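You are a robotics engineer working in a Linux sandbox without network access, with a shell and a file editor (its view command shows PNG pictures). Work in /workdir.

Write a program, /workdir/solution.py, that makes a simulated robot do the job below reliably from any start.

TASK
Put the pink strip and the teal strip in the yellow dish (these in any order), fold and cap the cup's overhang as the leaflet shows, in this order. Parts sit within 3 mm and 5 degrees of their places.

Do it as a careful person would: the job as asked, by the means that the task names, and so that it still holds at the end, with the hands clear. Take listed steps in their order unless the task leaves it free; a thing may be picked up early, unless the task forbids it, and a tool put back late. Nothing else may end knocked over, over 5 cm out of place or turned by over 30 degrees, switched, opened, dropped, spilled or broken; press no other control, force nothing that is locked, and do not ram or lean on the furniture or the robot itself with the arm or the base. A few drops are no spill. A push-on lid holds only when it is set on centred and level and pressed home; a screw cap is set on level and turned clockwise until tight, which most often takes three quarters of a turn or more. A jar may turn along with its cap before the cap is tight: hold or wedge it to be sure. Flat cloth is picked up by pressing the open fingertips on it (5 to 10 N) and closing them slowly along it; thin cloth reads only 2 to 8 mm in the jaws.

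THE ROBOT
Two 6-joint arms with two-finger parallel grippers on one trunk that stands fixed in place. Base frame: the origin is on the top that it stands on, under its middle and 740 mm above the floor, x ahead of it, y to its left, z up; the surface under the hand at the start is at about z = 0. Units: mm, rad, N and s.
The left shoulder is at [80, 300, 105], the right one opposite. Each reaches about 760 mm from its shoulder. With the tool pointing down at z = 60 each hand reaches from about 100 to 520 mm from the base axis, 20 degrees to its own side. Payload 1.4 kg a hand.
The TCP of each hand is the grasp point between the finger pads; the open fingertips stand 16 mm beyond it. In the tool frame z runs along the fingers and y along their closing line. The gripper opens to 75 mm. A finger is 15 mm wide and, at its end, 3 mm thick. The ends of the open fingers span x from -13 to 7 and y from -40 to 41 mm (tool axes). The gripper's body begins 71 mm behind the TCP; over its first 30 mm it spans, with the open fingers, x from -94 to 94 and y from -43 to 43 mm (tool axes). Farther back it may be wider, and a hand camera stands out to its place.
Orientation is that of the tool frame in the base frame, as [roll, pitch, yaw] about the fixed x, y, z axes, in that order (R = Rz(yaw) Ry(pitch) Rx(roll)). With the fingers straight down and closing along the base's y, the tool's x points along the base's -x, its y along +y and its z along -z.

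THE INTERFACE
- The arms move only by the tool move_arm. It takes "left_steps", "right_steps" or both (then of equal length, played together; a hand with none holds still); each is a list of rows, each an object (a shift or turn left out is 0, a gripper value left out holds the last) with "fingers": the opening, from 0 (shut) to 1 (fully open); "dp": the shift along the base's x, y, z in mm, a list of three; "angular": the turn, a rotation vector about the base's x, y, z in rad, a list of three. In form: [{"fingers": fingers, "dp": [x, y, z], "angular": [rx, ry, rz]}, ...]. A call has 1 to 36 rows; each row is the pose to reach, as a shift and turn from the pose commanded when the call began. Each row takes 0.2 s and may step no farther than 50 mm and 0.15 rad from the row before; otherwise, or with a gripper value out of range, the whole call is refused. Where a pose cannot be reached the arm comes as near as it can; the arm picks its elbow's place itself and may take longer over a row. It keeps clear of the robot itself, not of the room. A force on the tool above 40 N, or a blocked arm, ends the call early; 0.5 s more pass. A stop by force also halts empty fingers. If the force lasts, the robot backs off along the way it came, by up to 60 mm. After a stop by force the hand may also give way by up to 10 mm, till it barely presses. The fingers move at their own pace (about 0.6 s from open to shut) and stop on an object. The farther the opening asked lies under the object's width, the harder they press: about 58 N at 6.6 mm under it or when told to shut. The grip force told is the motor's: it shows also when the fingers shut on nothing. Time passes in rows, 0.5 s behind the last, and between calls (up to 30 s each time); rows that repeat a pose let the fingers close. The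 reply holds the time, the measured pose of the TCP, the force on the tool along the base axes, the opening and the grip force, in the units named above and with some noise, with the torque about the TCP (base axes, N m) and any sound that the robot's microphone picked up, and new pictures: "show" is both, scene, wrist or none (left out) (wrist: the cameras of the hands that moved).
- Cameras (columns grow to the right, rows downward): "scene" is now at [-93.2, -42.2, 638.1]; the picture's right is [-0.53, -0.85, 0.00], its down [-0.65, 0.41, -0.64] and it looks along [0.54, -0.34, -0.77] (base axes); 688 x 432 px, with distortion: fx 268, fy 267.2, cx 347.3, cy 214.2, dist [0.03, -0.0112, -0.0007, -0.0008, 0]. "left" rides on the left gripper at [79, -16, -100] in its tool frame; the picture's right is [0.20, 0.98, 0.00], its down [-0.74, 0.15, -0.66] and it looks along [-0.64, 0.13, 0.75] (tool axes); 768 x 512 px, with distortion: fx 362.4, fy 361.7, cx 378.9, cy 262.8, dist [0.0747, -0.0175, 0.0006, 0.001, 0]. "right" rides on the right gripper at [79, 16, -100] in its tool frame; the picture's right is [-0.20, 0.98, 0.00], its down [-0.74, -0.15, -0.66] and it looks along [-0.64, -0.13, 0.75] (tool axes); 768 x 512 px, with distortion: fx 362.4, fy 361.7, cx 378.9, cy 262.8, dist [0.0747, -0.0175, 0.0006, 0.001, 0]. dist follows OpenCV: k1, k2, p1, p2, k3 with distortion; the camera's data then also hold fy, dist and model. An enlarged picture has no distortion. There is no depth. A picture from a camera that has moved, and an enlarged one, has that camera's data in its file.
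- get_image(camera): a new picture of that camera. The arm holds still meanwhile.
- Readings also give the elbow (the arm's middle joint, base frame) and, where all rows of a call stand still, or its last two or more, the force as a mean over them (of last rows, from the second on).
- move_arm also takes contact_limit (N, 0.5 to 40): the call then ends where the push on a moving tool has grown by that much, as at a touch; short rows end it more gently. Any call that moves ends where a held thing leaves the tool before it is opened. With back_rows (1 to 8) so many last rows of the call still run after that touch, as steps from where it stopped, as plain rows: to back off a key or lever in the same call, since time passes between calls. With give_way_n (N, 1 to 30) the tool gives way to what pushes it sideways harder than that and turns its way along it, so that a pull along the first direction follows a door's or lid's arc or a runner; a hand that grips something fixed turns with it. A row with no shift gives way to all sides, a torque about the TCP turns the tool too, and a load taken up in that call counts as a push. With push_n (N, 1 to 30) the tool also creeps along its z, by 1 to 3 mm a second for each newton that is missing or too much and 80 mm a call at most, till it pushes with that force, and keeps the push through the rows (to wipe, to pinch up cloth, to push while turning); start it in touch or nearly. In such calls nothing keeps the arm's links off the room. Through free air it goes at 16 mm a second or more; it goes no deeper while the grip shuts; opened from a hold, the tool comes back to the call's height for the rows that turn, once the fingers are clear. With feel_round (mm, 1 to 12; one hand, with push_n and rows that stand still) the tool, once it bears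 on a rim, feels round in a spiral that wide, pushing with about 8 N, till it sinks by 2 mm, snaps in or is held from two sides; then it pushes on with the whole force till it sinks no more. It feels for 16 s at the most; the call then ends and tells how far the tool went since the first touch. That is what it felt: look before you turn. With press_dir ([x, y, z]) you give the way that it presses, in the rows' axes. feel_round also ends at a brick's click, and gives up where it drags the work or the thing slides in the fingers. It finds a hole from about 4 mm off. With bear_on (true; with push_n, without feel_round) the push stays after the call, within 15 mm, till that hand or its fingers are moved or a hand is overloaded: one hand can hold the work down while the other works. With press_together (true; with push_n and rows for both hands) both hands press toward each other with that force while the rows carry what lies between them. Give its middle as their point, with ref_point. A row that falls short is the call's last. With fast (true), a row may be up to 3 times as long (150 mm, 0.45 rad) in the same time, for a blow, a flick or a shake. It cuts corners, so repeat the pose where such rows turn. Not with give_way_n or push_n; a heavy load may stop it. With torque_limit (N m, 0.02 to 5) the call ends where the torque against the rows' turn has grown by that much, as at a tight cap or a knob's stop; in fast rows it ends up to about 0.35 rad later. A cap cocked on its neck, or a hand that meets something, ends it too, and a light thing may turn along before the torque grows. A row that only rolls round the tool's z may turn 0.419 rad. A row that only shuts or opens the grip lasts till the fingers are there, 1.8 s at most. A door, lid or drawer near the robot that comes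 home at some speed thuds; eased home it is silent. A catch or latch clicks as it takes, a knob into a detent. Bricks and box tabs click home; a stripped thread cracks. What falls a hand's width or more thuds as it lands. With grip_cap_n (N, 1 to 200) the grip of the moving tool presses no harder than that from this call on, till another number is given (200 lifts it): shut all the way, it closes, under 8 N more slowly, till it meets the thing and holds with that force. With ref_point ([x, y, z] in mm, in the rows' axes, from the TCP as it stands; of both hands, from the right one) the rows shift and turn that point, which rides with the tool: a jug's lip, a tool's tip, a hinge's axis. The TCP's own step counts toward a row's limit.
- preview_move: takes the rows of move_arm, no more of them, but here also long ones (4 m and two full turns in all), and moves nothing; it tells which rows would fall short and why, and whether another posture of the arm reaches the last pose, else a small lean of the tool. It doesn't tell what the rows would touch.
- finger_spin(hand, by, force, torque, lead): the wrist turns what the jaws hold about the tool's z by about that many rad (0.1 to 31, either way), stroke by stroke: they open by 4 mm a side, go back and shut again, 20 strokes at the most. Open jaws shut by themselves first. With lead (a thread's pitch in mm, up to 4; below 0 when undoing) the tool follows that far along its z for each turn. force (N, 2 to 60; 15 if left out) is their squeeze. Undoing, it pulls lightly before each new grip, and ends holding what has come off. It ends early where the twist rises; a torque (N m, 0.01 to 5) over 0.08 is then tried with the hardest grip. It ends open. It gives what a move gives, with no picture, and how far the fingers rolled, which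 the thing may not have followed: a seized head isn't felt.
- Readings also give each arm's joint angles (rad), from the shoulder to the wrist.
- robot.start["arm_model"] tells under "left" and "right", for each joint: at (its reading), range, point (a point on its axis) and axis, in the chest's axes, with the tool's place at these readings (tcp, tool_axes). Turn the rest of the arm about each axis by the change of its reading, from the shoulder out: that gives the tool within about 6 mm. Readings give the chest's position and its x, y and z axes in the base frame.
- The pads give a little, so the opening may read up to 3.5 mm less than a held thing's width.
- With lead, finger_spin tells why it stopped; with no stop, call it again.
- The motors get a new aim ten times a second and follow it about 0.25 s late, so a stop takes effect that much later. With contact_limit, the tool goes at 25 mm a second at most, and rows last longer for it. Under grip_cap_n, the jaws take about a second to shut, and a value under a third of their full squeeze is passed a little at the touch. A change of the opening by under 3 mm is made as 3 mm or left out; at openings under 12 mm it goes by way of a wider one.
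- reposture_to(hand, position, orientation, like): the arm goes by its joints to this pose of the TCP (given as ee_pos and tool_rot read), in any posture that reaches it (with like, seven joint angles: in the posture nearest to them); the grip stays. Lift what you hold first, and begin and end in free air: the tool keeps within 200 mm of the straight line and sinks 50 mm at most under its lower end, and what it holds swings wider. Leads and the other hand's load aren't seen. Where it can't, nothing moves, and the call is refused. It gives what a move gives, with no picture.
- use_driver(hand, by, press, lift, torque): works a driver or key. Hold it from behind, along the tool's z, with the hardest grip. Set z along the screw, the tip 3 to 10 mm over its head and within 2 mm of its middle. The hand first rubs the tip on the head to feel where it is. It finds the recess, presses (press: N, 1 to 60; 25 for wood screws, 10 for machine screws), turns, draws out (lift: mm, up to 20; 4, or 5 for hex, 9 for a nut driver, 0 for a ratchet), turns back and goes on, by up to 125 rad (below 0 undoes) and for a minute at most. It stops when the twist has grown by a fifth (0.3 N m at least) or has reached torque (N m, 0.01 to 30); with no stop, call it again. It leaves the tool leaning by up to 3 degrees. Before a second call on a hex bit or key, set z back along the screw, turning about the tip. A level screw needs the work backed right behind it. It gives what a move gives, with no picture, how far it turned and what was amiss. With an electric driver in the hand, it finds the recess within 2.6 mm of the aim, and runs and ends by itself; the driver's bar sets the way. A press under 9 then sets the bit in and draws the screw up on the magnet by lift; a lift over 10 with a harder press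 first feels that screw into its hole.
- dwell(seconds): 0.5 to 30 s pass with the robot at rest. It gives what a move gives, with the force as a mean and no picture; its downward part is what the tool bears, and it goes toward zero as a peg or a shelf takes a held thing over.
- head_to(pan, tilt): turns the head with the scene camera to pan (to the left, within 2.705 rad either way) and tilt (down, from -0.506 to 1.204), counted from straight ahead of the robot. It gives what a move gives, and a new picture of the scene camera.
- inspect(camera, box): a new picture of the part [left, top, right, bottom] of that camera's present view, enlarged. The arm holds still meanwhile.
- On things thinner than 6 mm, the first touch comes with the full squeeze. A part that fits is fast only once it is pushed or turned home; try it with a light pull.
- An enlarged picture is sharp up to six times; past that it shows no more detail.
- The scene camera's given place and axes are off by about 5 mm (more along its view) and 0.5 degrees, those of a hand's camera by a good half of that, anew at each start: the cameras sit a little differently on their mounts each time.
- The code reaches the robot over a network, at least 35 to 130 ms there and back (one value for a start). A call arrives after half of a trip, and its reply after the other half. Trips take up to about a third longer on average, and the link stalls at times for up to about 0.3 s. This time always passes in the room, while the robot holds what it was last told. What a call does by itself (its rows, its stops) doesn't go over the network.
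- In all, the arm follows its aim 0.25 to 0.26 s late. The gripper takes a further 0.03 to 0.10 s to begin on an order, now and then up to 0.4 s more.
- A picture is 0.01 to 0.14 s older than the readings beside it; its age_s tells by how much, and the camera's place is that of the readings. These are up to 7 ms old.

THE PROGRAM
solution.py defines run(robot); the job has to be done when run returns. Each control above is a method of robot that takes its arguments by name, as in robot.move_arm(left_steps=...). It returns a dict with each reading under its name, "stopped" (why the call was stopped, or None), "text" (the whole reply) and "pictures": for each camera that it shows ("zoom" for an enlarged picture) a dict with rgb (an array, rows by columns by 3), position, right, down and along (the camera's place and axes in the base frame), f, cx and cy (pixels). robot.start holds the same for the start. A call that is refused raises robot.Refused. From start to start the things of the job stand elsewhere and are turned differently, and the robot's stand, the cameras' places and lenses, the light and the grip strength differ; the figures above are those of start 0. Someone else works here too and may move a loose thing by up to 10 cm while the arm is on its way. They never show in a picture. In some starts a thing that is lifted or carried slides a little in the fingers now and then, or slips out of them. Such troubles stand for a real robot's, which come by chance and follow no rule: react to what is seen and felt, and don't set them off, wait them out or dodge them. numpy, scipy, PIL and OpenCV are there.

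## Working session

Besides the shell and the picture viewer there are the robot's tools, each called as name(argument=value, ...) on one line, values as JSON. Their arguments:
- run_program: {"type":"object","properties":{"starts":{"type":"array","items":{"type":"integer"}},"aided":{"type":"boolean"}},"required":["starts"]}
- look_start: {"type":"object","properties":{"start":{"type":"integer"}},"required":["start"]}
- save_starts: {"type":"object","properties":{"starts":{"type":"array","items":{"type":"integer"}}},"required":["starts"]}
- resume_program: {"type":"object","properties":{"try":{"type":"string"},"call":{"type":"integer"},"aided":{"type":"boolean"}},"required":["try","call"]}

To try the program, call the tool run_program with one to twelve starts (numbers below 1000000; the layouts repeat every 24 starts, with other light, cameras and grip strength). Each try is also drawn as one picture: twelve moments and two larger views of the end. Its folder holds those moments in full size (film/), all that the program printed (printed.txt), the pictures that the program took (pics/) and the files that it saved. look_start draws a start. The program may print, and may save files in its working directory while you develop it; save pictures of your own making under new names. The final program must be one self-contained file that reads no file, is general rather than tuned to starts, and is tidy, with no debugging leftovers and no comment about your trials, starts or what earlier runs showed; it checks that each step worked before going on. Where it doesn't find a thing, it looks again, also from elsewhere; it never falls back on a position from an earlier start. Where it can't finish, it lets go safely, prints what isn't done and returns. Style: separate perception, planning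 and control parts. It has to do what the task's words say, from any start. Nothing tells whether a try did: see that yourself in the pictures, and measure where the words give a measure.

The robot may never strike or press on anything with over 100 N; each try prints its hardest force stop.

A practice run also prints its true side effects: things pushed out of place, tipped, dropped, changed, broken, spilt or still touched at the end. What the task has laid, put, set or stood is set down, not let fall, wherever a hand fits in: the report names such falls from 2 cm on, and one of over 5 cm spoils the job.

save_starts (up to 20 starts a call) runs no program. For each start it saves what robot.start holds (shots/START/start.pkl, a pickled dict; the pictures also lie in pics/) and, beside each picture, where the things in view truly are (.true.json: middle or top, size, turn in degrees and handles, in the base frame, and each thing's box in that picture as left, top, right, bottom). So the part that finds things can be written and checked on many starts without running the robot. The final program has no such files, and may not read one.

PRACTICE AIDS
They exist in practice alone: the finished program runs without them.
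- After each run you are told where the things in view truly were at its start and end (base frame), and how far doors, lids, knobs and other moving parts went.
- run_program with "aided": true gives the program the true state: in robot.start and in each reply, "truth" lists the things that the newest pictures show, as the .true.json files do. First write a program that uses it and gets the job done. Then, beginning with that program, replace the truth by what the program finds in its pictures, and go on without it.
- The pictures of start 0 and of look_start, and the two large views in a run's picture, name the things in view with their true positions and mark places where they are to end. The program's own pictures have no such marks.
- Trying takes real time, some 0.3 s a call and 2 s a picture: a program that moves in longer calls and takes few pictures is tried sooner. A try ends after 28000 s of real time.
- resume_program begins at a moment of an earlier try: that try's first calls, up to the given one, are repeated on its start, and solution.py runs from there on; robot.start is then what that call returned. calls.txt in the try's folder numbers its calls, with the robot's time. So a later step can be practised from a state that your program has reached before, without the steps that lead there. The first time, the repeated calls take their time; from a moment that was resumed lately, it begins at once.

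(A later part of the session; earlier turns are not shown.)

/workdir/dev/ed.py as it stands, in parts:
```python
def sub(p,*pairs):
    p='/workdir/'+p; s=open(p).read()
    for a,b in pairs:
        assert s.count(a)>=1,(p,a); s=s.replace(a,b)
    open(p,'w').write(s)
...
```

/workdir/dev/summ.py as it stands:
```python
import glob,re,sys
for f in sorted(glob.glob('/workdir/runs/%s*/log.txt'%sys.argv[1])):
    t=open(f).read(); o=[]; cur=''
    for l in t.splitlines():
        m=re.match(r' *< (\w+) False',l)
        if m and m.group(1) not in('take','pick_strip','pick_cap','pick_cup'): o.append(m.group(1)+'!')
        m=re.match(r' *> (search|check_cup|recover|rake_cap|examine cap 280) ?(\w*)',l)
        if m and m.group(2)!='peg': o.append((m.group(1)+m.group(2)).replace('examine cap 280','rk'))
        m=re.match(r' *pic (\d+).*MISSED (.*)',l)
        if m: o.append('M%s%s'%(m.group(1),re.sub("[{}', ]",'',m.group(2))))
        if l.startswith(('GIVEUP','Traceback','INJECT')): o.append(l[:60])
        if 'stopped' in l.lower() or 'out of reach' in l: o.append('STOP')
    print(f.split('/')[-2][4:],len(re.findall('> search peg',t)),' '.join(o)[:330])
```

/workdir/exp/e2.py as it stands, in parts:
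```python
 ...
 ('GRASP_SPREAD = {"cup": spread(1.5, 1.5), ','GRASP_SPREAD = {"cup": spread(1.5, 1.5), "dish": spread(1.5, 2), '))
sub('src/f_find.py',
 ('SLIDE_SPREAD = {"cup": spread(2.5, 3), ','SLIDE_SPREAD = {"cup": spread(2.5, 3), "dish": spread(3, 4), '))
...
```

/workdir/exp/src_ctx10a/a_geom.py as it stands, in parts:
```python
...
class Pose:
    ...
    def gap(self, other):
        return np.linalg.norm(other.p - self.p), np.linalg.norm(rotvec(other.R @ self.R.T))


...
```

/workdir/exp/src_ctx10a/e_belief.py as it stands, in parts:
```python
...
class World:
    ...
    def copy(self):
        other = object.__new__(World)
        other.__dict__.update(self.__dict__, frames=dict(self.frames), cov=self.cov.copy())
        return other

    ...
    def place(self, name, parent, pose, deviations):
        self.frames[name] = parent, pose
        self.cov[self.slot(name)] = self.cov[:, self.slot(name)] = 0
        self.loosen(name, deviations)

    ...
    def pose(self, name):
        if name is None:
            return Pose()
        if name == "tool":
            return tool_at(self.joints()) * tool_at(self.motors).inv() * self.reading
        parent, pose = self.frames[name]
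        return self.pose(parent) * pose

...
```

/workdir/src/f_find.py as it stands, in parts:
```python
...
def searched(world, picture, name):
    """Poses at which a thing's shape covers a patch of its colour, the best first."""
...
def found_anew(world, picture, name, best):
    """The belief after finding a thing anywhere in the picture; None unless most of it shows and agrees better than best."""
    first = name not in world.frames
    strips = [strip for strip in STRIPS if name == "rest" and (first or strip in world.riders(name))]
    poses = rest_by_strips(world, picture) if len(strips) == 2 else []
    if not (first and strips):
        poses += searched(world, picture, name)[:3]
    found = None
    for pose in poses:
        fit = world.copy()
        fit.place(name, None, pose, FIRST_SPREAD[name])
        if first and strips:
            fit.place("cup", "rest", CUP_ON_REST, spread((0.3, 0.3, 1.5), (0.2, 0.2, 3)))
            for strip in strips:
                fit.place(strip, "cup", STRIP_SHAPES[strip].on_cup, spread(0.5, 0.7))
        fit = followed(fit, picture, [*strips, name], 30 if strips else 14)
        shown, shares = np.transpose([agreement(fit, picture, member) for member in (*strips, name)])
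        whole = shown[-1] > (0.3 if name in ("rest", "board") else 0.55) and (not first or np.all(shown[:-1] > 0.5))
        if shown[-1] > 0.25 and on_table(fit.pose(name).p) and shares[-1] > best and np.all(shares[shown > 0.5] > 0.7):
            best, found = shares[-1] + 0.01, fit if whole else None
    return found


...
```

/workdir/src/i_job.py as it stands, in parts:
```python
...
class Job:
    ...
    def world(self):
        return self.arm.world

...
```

run_program(starts=[17,14,6,2,5,21], aided=true)

```text
start 17: the program ran to its end; ended at 556 s after 233 calls; force stops 0; side effects: none; picture: runs/050_start17/film.png
truly, at the start (base frame, mm): pink strip middle [214.0, -159.0, 84.0], turned -33.0 degrees; dish top [686.0, -109.0, 12.0], turned 1.0 degrees; teal strip middle [234.0, -135.0, 82.0], turned 161.0 degrees; purple cup peg middle [478.0, -127.0, 91.0], turned -56.0 degrees; slim cup middle [217.0, -146.0, 50.0], turned -116.0 degrees; gold foot cap middle [780.0, -254.0, 13.0], turned 178.0 degrees; fourth vinyl tab middle [300.0, -176.0, 73.0], turned to -4.0 degrees (shut 90.0, open 0.0); first vinyl tab middle [300.0, -176.0, 27.0], turned to -4.0 degrees (shut 90.0, open 0.0); leaflet middle [464.0, 115.0, 133.0], turned -2.0 degrees; wooden cup rest middle [222.0, -149.0, 23.0], turned -26.0 degrees; small pine board middle [687.0, -155.0, 4.0], turned 1.0 degrees; yellow dish middle [686.0, -109.0, 23.0], turned 1.0 degrees
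truly, at the end (base frame, mm): pink strip middle [680.0, -107.0, 15.0], turned -30.0 degrees; dish top [678.0, -103.0, 12.0], turned -3.0 degrees; teal strip middle [659.0, -103.0, 26.0], turned 36.0 degrees; purple cup peg middle [478.0, -127.0, 91.0], turned -56.0 degrees; slim cup middle [479.0, -127.0, 113.0], turned -64.0 degrees; gold foot cap middle [479.0, -127.0, 195.0], turned -94.0 degrees; leaflet middle [464.0, 115.0, 133.0], turned -2.0 degrees; wooden cup rest middle [222.0, -149.0, 23.0], turned -26.0 degrees
truly, parts that move: fourth vinyl tab turns from 90 (shut) to 0 (open) degrees: -4 at the start, -4 to 90 on the way, 89.9 at the end; first vinyl tab turns from 90 (shut) to 0 (open) degrees: -4 at the start, -4 to 90 on the way, 90 at the end; fifth vinyl tab turns from 90 (shut) to 0 (open) degrees: -4 at the start, -4 to 90 on the way, 90 at the end; third vinyl tab turns from 90 (shut) to 0 (open) degrees: -4 at the start, -5.9 to 90 on the way, 90 at the end; sixth vinyl tab turns from 90 (shut) to 0 (open) degrees: -4 at the start, -8.7 to 90 on the way, 90 at the end; seventh vinyl tab turns from 90 (shut) to 0 (open) degrees: -4 at the start, -4 to 90 on the way, 90 at the end; second vinyl tab turns from 90 (shut) to 0 (open) degrees: -4 at the start, -4 to 90 on the way, 90 at the end; eighth vinyl tab turns from 90 (shut) to 0 (open) degrees: -4 at the start, -4 to 90 on the way, 90 at the end
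done

start 14: the program ran to its end; ended at 455 s after 187 calls; force stops 0; side effects: none; picture: runs/050_start14/film.png
truly, at the start (base frame, mm): pink strip middle [206.0, -190.0, 84.0], turned -19.0 degrees; dish top [750.0, -134.0, 12.0], turned -22.0 degrees; teal strip middle [220.0, -162.0, 82.0], turned 175.0 degrees; purple cup peg middle [470.0, -142.0, 91.0], turned -60.0 degrees; slim cup middle [206.0, -177.0, 50.0], turned -102.0 degrees; gold foot cap middle [650.0, -227.0, 14.0], turned -7.0 degrees; fifth vinyl tab middle [290.0, -205.0, 73.0], turned to -4.0 degrees (shut 90.0, open 0.0); fourth vinyl tab middle [294.0, -186.0, 73.0], turned to -4.0 degrees (shut 90.0, open 0.0); leaflet middle [508.0, 162.0, 133.0], turned 8.0 degrees; wooden cup rest middle [211.0, -178.0, 23.0], turned -12.0 degrees; small pine board middle [733.0, -176.0, 4.0], turned -22.0 degrees; yellow dish middle [750.0, -134.0, 23.0], turned -22.0 degrees
truly, at the end (base frame, mm): pink strip middle [744.0, -159.0, 15.0], turned -37.0 degrees; dish top [750.0, -134.0, 12.0], turned -22.0 degrees; teal strip middle [729.0, -120.0, 26.0], turned 113.0 degrees; purple cup peg middle [470.0, -142.0, 91.0], turned -60.0 degrees; slim cup middle [470.0, -142.0, 113.0], turned -69.0 degrees; gold foot cap middle [471.0, -142.0, 196.0], turned 8.0 degrees; leaflet middle [508.0, 162.0, 133.0], turned 8.0 degrees; wooden cup rest middle [211.0, -178.0, 23.0], turned -12.0 degrees
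truly, parts that move: fifth vinyl tab turns from 90 (shut) to 0 (open) degrees: -4 at the start, -4 to 90 on the way, 90 at the end; fourth vinyl tab turns from 90 (shut) to 0 (open) degrees: -4 at the start, -4 to 90 on the way, 90 at the end; third vinyl tab turns from 90 (shut) to 0 (open) degrees: -4 at the start, -4 to 90 on the way, 90 at the end; sixth vinyl tab turns from 90 (shut) to 0 (open) degrees: -4 at the start, -4 to 90 on the way, 90 at the end; seventh vinyl tab turns from 90 (shut) to 0 (open) degrees: -4 at the start, -4 to 90 on the way, 90 at the end; eighth vinyl tab turns from 90 (shut) to 0 (open) degrees: -4 at the start, -4 to 90 on the way, 90 at the end; first vinyl tab turns from 90 (shut) to 0 (open) degrees: -4 at the start, -4 to 90 on the way, 90 at the end; second vinyl tab turns from 90 (shut) to 0 (open) degrees: -4 at the start, -4 to 90 on the way, 90 at the end
done

start 6: the program ran to its end; ended at 394 s after 161 calls; force stops 0; side effects: none; picture: runs/050_start6/film.png
truly, at the start (base frame, mm): pink strip middle [226.0, -161.0, 84.0], turned -17.0 degrees; dish top [700.0, -131.0, 12.0], turned 4.0 degrees; teal strip middle [239.0, -132.0, 82.0], turned 176.0 degrees; purple cup peg middle [490.0, -149.0, 91.0], turned -178.0 degrees; slim cup middle [226.0, -148.0, 50.0], turned -101.0 degrees; gold foot cap middle [640.0, -290.0, 14.0], turned -32.0 degrees; sixth vinyl tab middle [308.0, -187.0, 60.0], turned to -4.0 degrees (shut 90.0, open 0.0); fifth vinyl tab middle [310.0, -174.0, 73.0], turned to -4.0 degrees (shut 90.0, open 0.0); fourth vinyl tab middle [314.0, -155.0, 73.0], turned to -4.0 degrees (shut 90.0, open 0.0); wooden cup rest middle [231.0, -149.0, 23.0], turned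 -11.0 degrees; leaflet middle [537.0, 171.0, 133.0], turned -19.0 degrees; small pine board middle [703.0, -176.0, 4.0], turned 4.0 degrees; yellow dish middle [700.0, -131.0, 23.0], turned 4.0 degrees
truly, at the end (base frame, mm): dish top [700.0, -131.0, 12.0], turned 4.0 degrees; teal strip middle [676.0, -126.0, 27.0], turned 140.0 degrees; purple cup peg middle [490.0, -149.0, 91.0], turned -178.0 degrees; slim cup middle [491.0, -149.0, 113.0], turned -70.0 degrees; gold foot cap middle [491.0, -149.0, 195.0], turned -11.0 degrees; leaflet middle [537.0, 171.0, 133.0], turned -19.0 degrees; wooden cup rest middle [231.0, -149.0, 23.0], turned -11.0 degrees
truly, parts that move: sixth vinyl tab turns from 90 (shut) to 0 (open) degrees: -4 at the start, -4 to 90 on the way, 90 at the end; fifth vinyl tab turns from 90 (shut) to 0 (open) degrees: -4 at the start, -4 to 90 on the way, 90 at the end; fourth vinyl tab turns from 90 (shut) to 0 (open) degrees: -4 at the start, -4 to 90 on the way, 90 at the end; third vinyl tab turns from 90 (shut) to 0 (open) degrees: -4 at the start, -4 to 90 on the way, 90 at the end; seventh vinyl tab turns from 90 (shut) to 0 (open) degrees: -4 at the start, -4 to 90 on the way, 90 at the end; second vinyl tab turns from 90 (shut) to 0 (open) degrees: -4 at the start, -4 to 90 on the way, 90 at the end; eighth vinyl tab turns from 90 (shut) to 0 (open) degrees: -4 at the start, -4 to 90 on the way, 90 at the end; first vinyl tab turns from 90 (shut) to 0 (open) degrees: -4 at the start, -4 to 90 on the way, 90 at the end
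done

start 2: the program ran to its end; ended at 390 s after 166 calls; force stops 0; side effects: none; picture: runs/050_start2/film.png
truly, at the start (base frame, mm): pink strip middle [249.0, -175.0, 84.0], turned -3.0 degrees; dish top [677.0, -150.0, 12.0], turned -6.0 degrees; teal strip middle [255.0, -143.0, 82.0], turned -170.0 degrees; purple cup peg middle [456.0, -167.0, 91.0], turned -72.0 degrees; slim cup middle [246.0, -162.0, 50.0], turned -86.0 degrees; gold foot cap middle [592.0, -289.0, 14.0], turned -179.0 degrees; leaflet middle [410.0, 157.0, 133.0], turned 15.0 degrees; wooden cup rest middle [251.0, -161.0, 23.0], turned 4.0 degrees; small pine board middle [672.0, -195.0, 4.0], turned -6.0 degrees; yellow dish middle [677.0, -150.0, 23.0], turned -6.0 degrees
truly, at the end (base frame, mm): pink strip middle [686.0, -128.0, 15.0], turned -6.0 degrees; dish top [677.0, -150.0, 12.0], turned -6.0 degrees; teal strip middle [660.0, -151.0, 25.0], turned 33.0 degrees; purple cup peg middle [456.0, -167.0, 91.0], turned -72.0 degrees; slim cup middle [457.0, -167.0, 113.0], turned -71.0 degrees; gold foot cap middle [457.0, -167.0, 195.0], turned -160.0 degrees; leaflet middle [410.0, 157.0, 133.0], turned 15.0 degrees; wooden cup rest middle [251.0, -162.0, 23.0], turned 4.0 degrees
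truly, parts that move: fifth vinyl tab turns from 90 (shut) to 0 (open) degrees: -4 at the start, -4 to 90 on the way, 90 at the end; fourth vinyl tab turns from 90 (shut) to 0 (open) degrees: -4 at the start, -4 to 90 on the way, 90 at the end; sixth vinyl tab turns from 90 (shut) to 0 (open) degrees: -4 at the start, -4 to 90 on the way, 90 at the end; third vinyl tab turns from 90 (shut) to 0 (open) degrees: -4 at the start, -4 to 90 on the way, 90 at the end; seventh vinyl tab turns from 90 (shut) to 0 (open) degrees: -4 at the start, -4 to 90 on the way, 90 at the end; second vinyl tab turns from 90 (shut) to 0 (open) degrees: -4 at the start, -4 to 90 on the way, 90 at the end; eighth vinyl tab turns from 90 (shut) to 0 (open) degrees: -4 at the start, -4 to 90 on the way, 90 at the end; first vinyl tab turns from 90 (shut) to 0 (open) degrees: -4 at the start, -4 to 90 on the way, 90 at the end
done

start 5: the program ran to its end; ended at 398 s after 169 calls; force stops 0; side effects: none; picture: runs/050_start5/film.png
truly, at the start (base frame, mm): pink strip middle [298.0, -219.0, 84.0], turned -16.0 degrees; dish top [741.0, -153.0, 12.0], turned -26.0 degrees; teal strip middle [311.0, -190.0, 82.0], turned 178.0 degrees; purple cup peg middle [492.0, -62.0, 91.0], turned -92.0 degrees; slim cup middle [298.0, -206.0, 50.0], turned -99.0 degrees; gold foot cap middle [615.0, -261.0, 14.0], turned 116.0 degrees; fifth vinyl tab middle [383.0, -229.0, 73.0], turned to -4.0 degrees (shut 90.0, open 0.0); sixth vinyl tab middle [381.0, -243.0, 60.0], turned to -4.0 degrees (shut 90.0, open 0.0); fourth vinyl tab middle [386.0, -210.0, 73.0], turned to -4.0 degrees (shut 90.0, open 0.0); seventh vinyl tab middle [381.0, -243.0, 41.0], turned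 to -4.0 degrees (shut 90.0, open 0.0); third vinyl tab middle [388.0, -197.0, 60.0], turned to -4.0 degrees (shut 90.0, open 0.0); wooden cup rest middle [303.0, -207.0, 23.0], turned -9.0 degrees; leaflet middle [442.0, 121.0, 133.0], turned 0.0 degrees; small pine board middle [721.0, -195.0, 4.0], turned -26.0 degrees; yellow dish middle [741.0, -153.0, 23.0], turned -26.0 degrees
truly, at the end (base frame, mm): dish top [745.0, -152.0, 12.0], turned -25.0 degrees; teal strip middle [716.0, -150.0, 27.0], turned 119.0 degrees; purple cup peg middle [492.0, -62.0, 91.0], turned -92.0 degrees; slim cup middle [492.0, -61.0, 113.0], turned -62.0 degrees; gold foot cap middle [492.0, -61.0, 195.0], turned 141.0 degrees; leaflet middle [442.0, 121.0, 133.0], turned 0.0 degrees; wooden cup rest middle [303.0, -207.0, 23.0], turned -9.0 degrees
truly, parts that move: fifth vinyl tab turns from 90 (shut) to 0 (open) degrees: -4 at the start, -4 to 90 on the way, 90 at the end; sixth vinyl tab turns from 90 (shut) to 0 (open) degrees: -4 at the start, -4 to 90 on the way, 90 at the end; fourth vinyl tab turns from 90 (shut) to 0 (open) degrees: -4 at the start, -4 to 90 on the way, 90 at the end; seventh vinyl tab turns from 90 (shut) to 0 (open) degrees: -4 at the start, -4 to 90 on the way, 90 at the end; third vinyl tab turns from 90 (shut) to 0 (open) degrees: -4 at the start, -4 to 90 on the way, 90 at the end; eighth vinyl tab turns from 90 (shut) to 0 (open) degrees: -4 at the start, -4 to 90 on the way, 90 at the end; second vinyl tab turns from 90 (shut) to 0 (open) degrees: -4 at the start, -4 to 90 on the way, 90 at the end; first vinyl tab turns from 90 (shut) to 0 (open) degrees: -4 at the start, -4 to 90 on the way, 90 at the end
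done

start 21: the program ran to its end; ended at 407 s after 174 calls; force stops 0; side effects: none; picture: runs/050_start21/film.png
truly, at the start (base frame, mm): pink strip middle [258.0, -209.0, 84.0], turned -44.0 degrees; purple cup peg middle [518.0, -70.0, 91.0], turned -21.0 degrees; slim cup middle [264.0, -197.0, 50.0], turned -127.0 degrees; gold foot cap middle [684.0, -246.0, 14.0], turned 158.0 degrees; leaflet middle [480.0, 143.0, 133.0], turned 5.0 degrees; wooden cup rest middle [268.0, -200.0, 23.0], turned -37.0 degrees; small pine board middle [766.0, -183.0, 4.0], turned -28.0 degrees; yellow dish middle [788.0, -142.0, 23.0], turned -28.0 degrees
truly, at the end (base frame, mm): pink strip middle [765.0, -172.0, 15.0], turned -41.0 degrees; dish top [788.0, -142.0, 12.0], turned -28.0 degrees; teal strip middle [764.0, -125.0, 26.0], turned 102.0 degrees; purple cup peg middle [518.0, -70.0, 91.0], turned -21.0 degrees; slim cup middle [262.0, -195.0, 50.0], turned -127.0 degrees; gold foot cap middle [684.0, -246.0, 14.0], turned 158.0 degrees; leaflet middle [480.0, 143.0, 133.0], turned 5.0 degrees; wooden cup rest middle [268.0, -200.0, 23.0], turned -37.0 degrees
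truly, parts that move: fourth vinyl tab turns from 90 (shut) to 0 (open) degrees: -4 at the start, -4 to -4 on the way, -4 at the end; fifth vinyl tab turns from 90 (shut) to 0 (open) degrees: -4 at the start, -4 to -4 on the way, -4 at the end; third vinyl tab turns from 90 (shut) to 0 (open) degrees: -4 at the start, -4 to -4 on the way, -4 at the end; sixth vinyl tab turns from 90 (shut) to 0 (open) degrees: -4 at the start, -4 to -4 on the way, -4 at the end; seventh vinyl tab turns from 90 (shut) to 0 (open) degrees: -4 at the start, -4 to -4 on the way, -4 at the end; first vinyl tab turns from 90 (shut) to 0 (open) degrees: -4 at the start, -4 to -4 on the way, -4 at the end; eighth vinyl tab turns from 90 (shut) to 0 (open) degrees: -4 at the start, -4 to -4 on the way, -4 at the end; second vinyl tab turns from 90 (shut) to 0 (open) degrees: -4 at the start, -4 to -4 on the way, -4 at the end
Not done: the cup could not be put in its place
```

```bash
cd /workdir && cp -r src exp/src_ctx10b && sed -i 's/\[:330\]/[:520]/; s/l\[:60\]/l[:60].replace("INJECT","\\n   INJ")/; s/ or .out of reach. in l: o.append(.STOP.)/ and "as much as" not in l or "out of reach" in l: o.append("STOP")/' dev/summ.py && python dev/summ.py 050; sed -n '/INJECT rest/,$p' runs/050_start21/log.txt | grep -v "^ *> go\|^CHECK\|  #" | cut -c1-150 | head -24
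```

```text
start14 7 
   INJ rest pick_stri 0 [-69. -30.] searchrest 
   INJ dish put_strip 1 [22.  3.] put_strip! 
   INJ peg pick_cupc 2 [-70. -29.] M38peg M39peg M40peg M41peg M51cap 
   INJ cap pick_capc 0 [ -4. -24.] reach!
start17 6 searchrest 
   INJ rest pick_stri 0 [-20. -89.] M16restpink searchrest 
   INJ dish put_strip 0 [64. 49.] M26dish 
   INJ peg pick_stri 2 [-59.  77.] rake_cap rk rk rk M58cap searchcap fold_tab! fold_tab! 
   INJ cap pick_capc 0 [-95.  -8.] reach!
start2 5 
   INJ rest pick_stri 0 [-44. -25.] 
   INJ dish put_strip 0 [23. 46.] 
   INJ peg pick_cupc 2 [55. 14.] 
   INJ cap pick_capc 0 [17. 42.] reach! M49cap searchcap
start21 16 M16teal 
   INJ dish put_strip 0 [-62.  27.] 
   INJ rest pick_cupc 1 [ 26. -79.] M28cuprest reach! M30cup GIVEUP the cup could not be put in its place
start5 6 M5teal 
   INJ rest pick_stri 0 [-10.  43.] 
   INJ peg pick_stri 2 [-23.  39.] 
   INJ dish put_strip 1 [  9. -48.] put_strip! 
   INJ cap fold_tabs 7 [-85. -36.]
start6 5 
   INJ dish put_strip 1 [-18. -13.] 
   INJ rest pick_stri 0 [27.  4.] 
   INJ cap pick_capc 0 [-39.  39.] reach! 
   INJ peg pick_capc 3 [  6. -47.] M55cup check_cup put_cap!
INJECT rest pick_cupc 1 [ 26. -79.]
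  > take cup 75.0 200
   > reach cup 75.0
    pic 28 #75 MISSED {'cup', 'rest'}
    > back_off 55
   < reach False
  < take False
 < pick_cup False
 > pick_cup cup
  > check_peg
   > search peg
    pic 29 #79 dish(2.8,0.4) cap(3.0,0.4)[-0.  7. -1.] rest(446.1,8.8)[469. -39.] peg(new)[-2.  5.] 
  > examine rest 270
    pic 30 #82 dish(10.3,1.0)[-2.  1.] cap(6.0,1.0)[-0.  5. -1.] rest(5.6,1.1)[467. -39.] MISSED {'cup'}
  > take cup 75.0 200
  < take False
 < pick_cup False
 > pick_cup cup
  > check_peg
   > search peg
    pic 31 #85 dish(3.3,0.8) cap(2.4,0.9)[ 0.  5. -0.] rest(1.9,0.9)[466. -39.] 
    pic 32 #87 dish(7.2,0.6) cap(6.6,0.6)[ 0.  4. -0.] rest(6.9,0.7)[466. -39.] 
    pic 33 #89 dish(2.4,0.5) cap(3.7,0.7)[ 0.  4. -0.] rest(4.5,0.6)[467. -40.] peg(new)[-3.  4.] 
  > examine rest 270
```

```bash
cd /workdir && export PYTHONPATH=$PYTHONPATH:dev && python - <<'EOF'
from ed import *
sub('src/f_find.py',('''        poses += searched(world, picture, name)[:3]
''','''        poses += searched(world, picture, name)
    if name == "rest" and not first:  # the board is of the same wood
        poses = [pose for pose in poses if pose.gap(world.pose(name))[0] < 160]
'''),('''    for pose in poses:
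        fit = world.copy()
        fit.place(name, None, pose''','''    for pose in poses[:3 + 3 * len(strips)]:
        fit = world.copy()
        fit.place(name, None, pose'''))
EOF
sed -n '/^def found_anew/,/return found/p' src/f_find.py; ./build.sh exp/inject.py
```

```text
def found_anew(world, picture, name, best):
    """The belief after finding a thing anywhere in the picture; None unless most of it shows and agrees better than best."""
    first = name not in world.frames
    strips = [strip for strip in STRIPS if name == "rest" and (first or strip in world.riders(name))]
    poses = rest_by_strips(world, picture) if len(strips) == 2 else []
    if not (first and strips):
        poses += searched(world, picture, name)
    if name == "rest" and not first:  # the board is of the same wood
        poses = [pose for pose in poses if pose.gap(world.pose(name))[0] < 160]
    found = None
    for pose in poses[:3 + 3 * len(strips)]:
        fit = world.copy()
        fit.place(name, None, pose, FIRST_SPREAD[name])
        if first and strips:
            fit.place("cup", "rest", CUP_ON_REST, spread((0.3, 0.3, 1.5), (0.2, 0.2, 3)))
            for strip in strips:
                fit.place(strip, "cup", STRIP_SHAPES[strip].on_cup, spread(0.5, 0.7))
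        fit = followed(fit, picture, [*strips, name], 30 if strips else 14)
        shown, shares = np.transpose([agreement(fit, picture, member) for member in (*strips, name)])
        whole = shown[-1] > (0.3 if name in ("rest", "board") else 0.55) and (not first or np.all(shown[:-1] > 0.5))
        if shown[-1] > 0.25 and on_table(fit.pose(name).p) and shares[-1] > best and np.all(shares[shown > 0.5] > 0.7):
            best, found = shares[-1] + 0.01, fit if whole else None
    return found
```

run_program(starts=[21,7,15,19], aided=true)

```text
start 21: the program ran to its end; ended at 383 s after 171 calls; force stops 0; side effects: none; picture: runs/051_start21/film.png
truly, at the start (base frame, mm): pink strip middle [258.0, -209.0, 84.0], turned -44.0 degrees; purple cup peg middle [518.0, -70.0, 91.0], turned -21.0 degrees; slim cup middle [264.0, -197.0, 50.0], turned -127.0 degrees; gold foot cap middle [684.0, -246.0, 14.0], turned 158.0 degrees; leaflet middle [480.0, 143.0, 133.0], turned 5.0 degrees; wooden cup rest middle [268.0, -200.0, 23.0], turned -37.0 degrees; small pine board middle [766.0, -183.0, 4.0], turned -28.0 degrees; yellow dish middle [788.0, -142.0, 23.0], turned -28.0 degrees
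truly, at the end (base frame, mm): pink strip middle [765.0, -174.0, 15.0], turned -34.0 degrees; dish top [788.0, -142.0, 12.0], turned -28.0 degrees; teal strip middle [762.0, -127.0, 26.0], turned 103.0 degrees; purple cup peg middle [518.0, -70.0, 91.0], turned -21.0 degrees; slim cup middle [518.0, -70.0, 113.0], turned -62.0 degrees; gold foot cap middle [519.0, -70.0, 196.0], turned 177.0 degrees; leaflet middle [480.0, 143.0, 133.0], turned 5.0 degrees; wooden cup rest middle [268.0, -200.0, 23.0], turned -37.0 degrees
truly, parts that move: fourth vinyl tab turns from 90 (shut) to 0 (open) degrees: -4 at the start, -4 to 90 on the way, 90 at the end; fifth vinyl tab turns from 90 (shut) to 0 (open) degrees: -4 at the start, -4 to 90 on the way, 90 at the end; third vinyl tab turns from 90 (shut) to 0 (open) degrees: -4 at the start, -4 to 90 on the way, 90 at the end; sixth vinyl tab turns from 90 (shut) to 0 (open) degrees: -4 at the start, -4 to 90 on the way, 90 at the end; seventh vinyl tab turns from 90 (shut) to 0 (open) degrees: -4 at the start, -4 to 90 on the way, 90 at the end; first vinyl tab turns from 90 (shut) to 0 (open) degrees: -4 at the start, -4 to 90 on the way, 90 at the end; eighth vinyl tab turns from 90 (shut) to 0 (open) degrees: -4 at the start, -4 to 90 on the way, 90 at the end; second vinyl tab turns from 90 (shut) to 0 (open) degrees: -4 at the start, -4 to 90 on the way, 90 at the end
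done

start 7: the program ran to its end; ended at 372 s after 176 calls; force stops 0; side effects: none; picture: runs/051_start7/film.png
truly, at the start (base frame, mm): pink strip middle [275.0, -193.0, 84.0], turned -8.0 degrees; dish top [742.0, -141.0, 12.0], turned 178.0 degrees; teal strip middle [283.0, -162.0, 82.0], turned -174.0 degrees; purple cup peg middle [508.0, -77.0, 91.0], turned -4.0 degrees; slim cup middle [273.0, -180.0, 50.0], turned -91.0 degrees; gold foot cap middle [654.0, -266.0, 14.0], turned -45.0 degrees; sixth vinyl tab middle [360.0, -205.0, 60.0], turned to -4.0 degrees (shut 90.0, open 0.0); fifth vinyl tab middle [360.0, -191.0, 73.0], turned to -4.0 degrees (shut 90.0, open 0.0); seventh vinyl tab middle [360.0, -205.0, 41.0], turned to -4.0 degrees (shut 90.0, open 0.0); fourth vinyl tab middle [361.0, -172.0, 73.0], turned to -4.0 degrees (shut 90.0, open 0.0); eighth vinyl tab middle [360.0, -191.0, 27.0], turned to -4.0 degrees (shut 90.0, open 0.0); third vinyl tab middle [361.0, -158.0, 60.0], turned to -4.0 degrees (shut 90.0, open 0.0); first vinyl tab middle [361.0, -172.0, 27.0], turned to -4.0 degrees (shut 90.0, open 0.0); second vinyl tab middle [361.0, -158.0, 41.0], turned to -4.0 degrees (shut 90.0, open 0.0); leaflet middle [433.0, 140.0, 133.0], turned 11.0 degrees; wooden cup rest middle [278.0, -180.0, 23.0], turned -1.0 degrees
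truly, at the end (base frame, mm): pink strip middle [742.0, -166.0, 15.0], turned -27.0 degrees; dish top [742.0, -141.0, 12.0], turned 178.0 degrees; teal strip middle [708.0, -142.0, 27.0], turned 125.0 degrees; purple cup peg middle [508.0, -77.0, 91.0], turned -4.0 degrees; slim cup middle [508.0, -77.0, 113.0], turned -64.0 degrees; gold foot cap middle [508.0, -77.0, 195.0], turned -23.0 degrees; leaflet middle [433.0, 140.0, 133.0], turned 11.0 degrees; wooden cup rest middle [278.0, -180.0, 23.0], turned -1.0 degrees
truly, parts that move: sixth vinyl tab turns from 90 (shut) to 0 (open) degrees: -4 at the start, -4 to 90 on the way, 90 at the end; fifth vinyl tab turns from 90 (shut) to 0 (open) degrees: -4 at the start, -4 to 90 on the way, 90 at the end; seventh vinyl tab turns from 90 (shut) to 0 (open) degrees: -4 at the start, -4 to 90 on the way, 90 at the end; fourth vinyl tab turns from 90 (shut) to 0 (open) degrees: -4 at the start, -4 to 90 on the way, 90 at the end; eighth vinyl tab turns from 90 (shut) to 0 (open) degrees: -4 at the start, -4 to 90 on the way, 90 at the end; third vinyl tab turns from 90 (shut) to 0 (open) degrees: -4 at the start, -4 to 90 on the way, 90 at the end; first vinyl tab turns from 90 (shut) to 0 (open) degrees: -4 at the start, -4 to 90 on the way, 90 at the end; second vinyl tab turns from 90 (shut) to 0 (open) degrees: -4 at the start, -4 to 90 on the way, 90 at the end
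done

start 15: the program ran to its end; ended at 421 s after 170 calls; force stops 0; side effects: none; picture: runs/051_start15/film.png
truly, at the start (base frame, mm): pink strip middle [250.0, -209.0, 84.0], turned -42.0 degrees; dish top [730.0, -114.0, 12.0], turned -10.0 degrees; teal strip middle [275.0, -188.0, 82.0], turned 151.0 degrees; purple cup peg middle [481.0, -155.0, 91.0], turned -150.0 degrees; slim cup middle [256.0, -197.0, 50.0], turned -125.0 degrees; gold foot cap middle [633.0, -270.0, 13.0], turned 82.0 degrees; fourth vinyl tab middle [333.0, -240.0, 73.0], turned to -4.0 degrees (shut 90.0, open 0.0); fifth vinyl tab middle [322.0, -256.0, 73.0], turned to -4.0 degrees (shut 90.0, open 0.0); leaflet middle [428.0, 162.0, 133.0], turned 10.0 degrees; wooden cup rest middle [260.0, -200.0, 23.0], turned -35.0 degrees; small pine board middle [722.0, -160.0, 4.0], turned -10.0 degrees; yellow dish middle [730.0, -114.0, 23.0], turned -10.0 degrees
truly, at the end (base frame, mm): pink strip middle [730.0, -124.0, 15.0], turned -46.0 degrees; dish top [730.0, -114.0, 12.0], turned -10.0 degrees; teal strip middle [708.0, -109.0, 25.0], turned 126.0 degrees; purple cup peg middle [481.0, -155.0, 91.0], turned -150.0 degrees; slim cup middle [482.0, -154.0, 113.0], turned -122.0 degrees; gold foot cap middle [481.0, -155.0, 196.0], turned 102.0 degrees; leaflet middle [428.0, 162.0, 133.0], turned 10.0 degrees; wooden cup rest middle [260.0, -201.0, 23.0], turned -35.0 degrees
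truly, parts that move: fourth vinyl tab turns from 90 (shut) to 0 (open) degrees: -4 at the start, -4 to 90 on the way, 90 at the end; fifth vinyl tab turns from 90 (shut) to 0 (open) degrees: -4 at the start, -4 to 90 on the way, 90 at the end; third vinyl tab turns from 90 (shut) to 0 (open) degrees: -4 at the start, -4 to 90 on the way, 90 at the end; sixth vinyl tab turns from 90 (shut) to 0 (open) degrees: -4 at the start, -4 to 90 on the way, 90 at the end; seventh vinyl tab turns from 90 (shut) to 0 (open) degrees: -4 at the start, -4 to 90 on the way, 90 at the end; eighth vinyl tab turns from 90 (shut) to 0 (open) degrees: -4 at the start, -4 to 90 on the way, 90 at the end; second vinyl tab turns from 90 (shut) to 0 (open) degrees: -4 at the start, -4 to 90 on the way, 90 at the end; first vinyl tab turns from 90 (shut) to 0 (open) degrees: -4 at the start, -4 to 90 on the way, 90 at the end
done

start 19: the program ran to its end; ended at 425 s after 179 calls; force stops 0; side effects: none; picture: runs/051_start19/film.png
truly, at the start (base frame, mm): pink strip middle [267.0, -177.0, 84.0], turned -4.0 degrees; dish top [721.0, -108.0, 12.0], turned -14.0 degrees; teal strip middle [273.0, -145.0, 82.0], turned -171.0 degrees; purple cup peg middle [478.0, -124.0, 91.0], turned 175.0 degrees; slim cup middle [264.0, -164.0, 50.0], turned -87.0 degrees; gold foot cap middle [746.0, -239.0, 14.0], turned 7.0 degrees; sixth vinyl tab middle [352.0, -183.0, 60.0], turned to -4.0 degrees (shut 90.0, open 0.0); fifth vinyl tab middle [352.0, -169.0, 73.0], turned to -4.0 degrees (shut 90.0, open 0.0); leaflet middle [444.0, 157.0, 133.0], turned 16.0 degrees; fourth vinyl tab middle [351.0, -150.0, 73.0], turned to -4.0 degrees (shut 90.0, open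 0.0); eighth vinyl tab middle [352.0, -169.0, 27.0], turned to -4.0 degrees (shut 90.0, open 0.0); first vinyl tab middle [351.0, -150.0, 27.0], turned to -4.0 degrees (shut 90.0, open 0.0); second vinyl tab middle [350.0, -136.0, 41.0], turned to -4.0 degrees (shut 90.0, open 0.0); wooden cup rest middle [269.0, -164.0, 23.0], turned 3.0 degrees; small pine board middle [710.0, -152.0, 4.0], turned -14.0 degrees; yellow dish middle [721.0, -108.0, 23.0], turned -14.0 degrees
truly, at the end (base frame, mm): pink strip middle [716.0, -132.0, 15.0], turned -37.0 degrees; dish top [721.0, -108.0, 12.0], turned -14.0 degrees; teal strip middle [693.0, -107.0, 27.0], turned 131.0 degrees; purple cup peg middle [478.0, -124.0, 91.0], turned 175.0 degrees; slim cup middle [479.0, -124.0, 113.0], turned -68.0 degrees; gold foot cap middle [479.0, -124.0, 195.0], turned 22.0 degrees; leaflet middle [444.0, 157.0, 133.0], turned 16.0 degrees; wooden cup rest middle [269.0, -164.0, 23.0], turned 3.0 degrees
truly, parts that move: sixth vinyl tab turns from 90 (shut) to 0 (open) degrees: -4 at the start, -4 to 90 on the way, 90 at the end; fifth vinyl tab turns from 90 (shut) to 0 (open) degrees: -4 at the start, -4 to 90 on the way, 90 at the end; fourth vinyl tab turns from 90 (shut) to 0 (open) degrees: -4 at the start, -4 to 90 on the way, 90 at the end; eighth vinyl tab turns from 90 (shut) to 0 (open) degrees: -4 at the start, -4 to 90 on the way, 90 at the end; first vinyl tab turns from 90 (shut) to 0 (open) degrees: -4 at the start, -4 to 90 on the way, 90 at the end; second vinyl tab turns from 90 (shut) to 0 (open) degrees: -4 at the start, -4 to 90 on the way, 90 at the end; third vinyl tab turns from 90 (shut) to 0 (open) degrees: -4 at the start, -4 to 90 on the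 way, 90 at the end; seventh vinyl tab turns from 90 (shut) to 0 (open) degrees: -4 at the start, -4 to 90 on the way, 90 at the end
done
```

```bash
cd /workdir && cp -r src exp/src_ctx10c && python dev/summ.py 051 && wc -l src/*.py | tail -1
```

```text
start15 6 
   INJ dish put_strip 1 [ 8. 23.] put_strip! 
   INJ rest pick_stri 0 [17. 13.] 
   INJ peg pick_stri 2 [ 23. -47.] M39cap 
   INJ cap fold_tabs 7 [-47. -58.] reach! M57cup check_cup M58cup put_cap!
start19 6 
   INJ rest pick_stri 0 [-39.  12.] 
   INJ peg pick_stri 2 [32. 65.] 
   INJ dish put_strip 0 [10. 66.] rake_cap rk rk 
   INJ cap pick_capc 0 [-33.  24.] reach!
start21 6 
   INJ dish put_strip 0 [-62.  27.] 
   INJ rest pick_cupc 1 [ 26. -79.] M30cuprest reach! 
   INJ cap pick_capc 0 [  7. -18.] 
   INJ peg pick_capc 3 [-48.  23.] M57cup check_cup put_cap!
start7 5 M3teal 
   INJ rest pick_stri 0 [-15.  66.] M23cuprest searchrest M25teal 
   INJ dish put_strip 0 [ 54. -32.] 
   INJ peg fold_tabs 2 [41.  6.] fold_tab! M49cup check_cup fold_tab! 
   INJ cap fold_tabs 7 [11. 21.]
 1810 total
```

```bash
cd /workdir && wc -l src/*.py && cat build.sh && ls runs | tail -5 && diff -r src exp/src_ctx10c && echo same
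```

```text
  124 src/a_geom.py
  106 src/b_kin.py
   87 src/c_shapes.py
  107 src/d_vision.py
  181 src/e_belief.py
  384 src/f_find.py
  323 src/g_plan.py
  145 src/h_control.py
  353 src/i_job.py
 1810 total
#!/bin/bash
# usage: build.sh [exp/x.py [runs/NNN_startS/state_TAG.pkl]]   (no argument: the final program)
cd /workdir
if [ -z "$1" ]; then cat src/*.py > solution.py; else cat src/*.py dev/hooks.py $1 > solution.py
python3 - "$2" >> solution.py <<'PY'
import sys,base64,zlib,pickle
if sys.argv[1]:
    b=open(sys.argv[1],'rb').read(); print('STATE =',base64.b64encode(zlib.compress(b))); print('resume at call',pickle.loads(b)['n'],file=sys.stderr)
else: print('STATE = None')
PY
fi
python3 -m py_compile solution.py
050_start6
051_start15
051_start19
051_start21
051_start7
same
```

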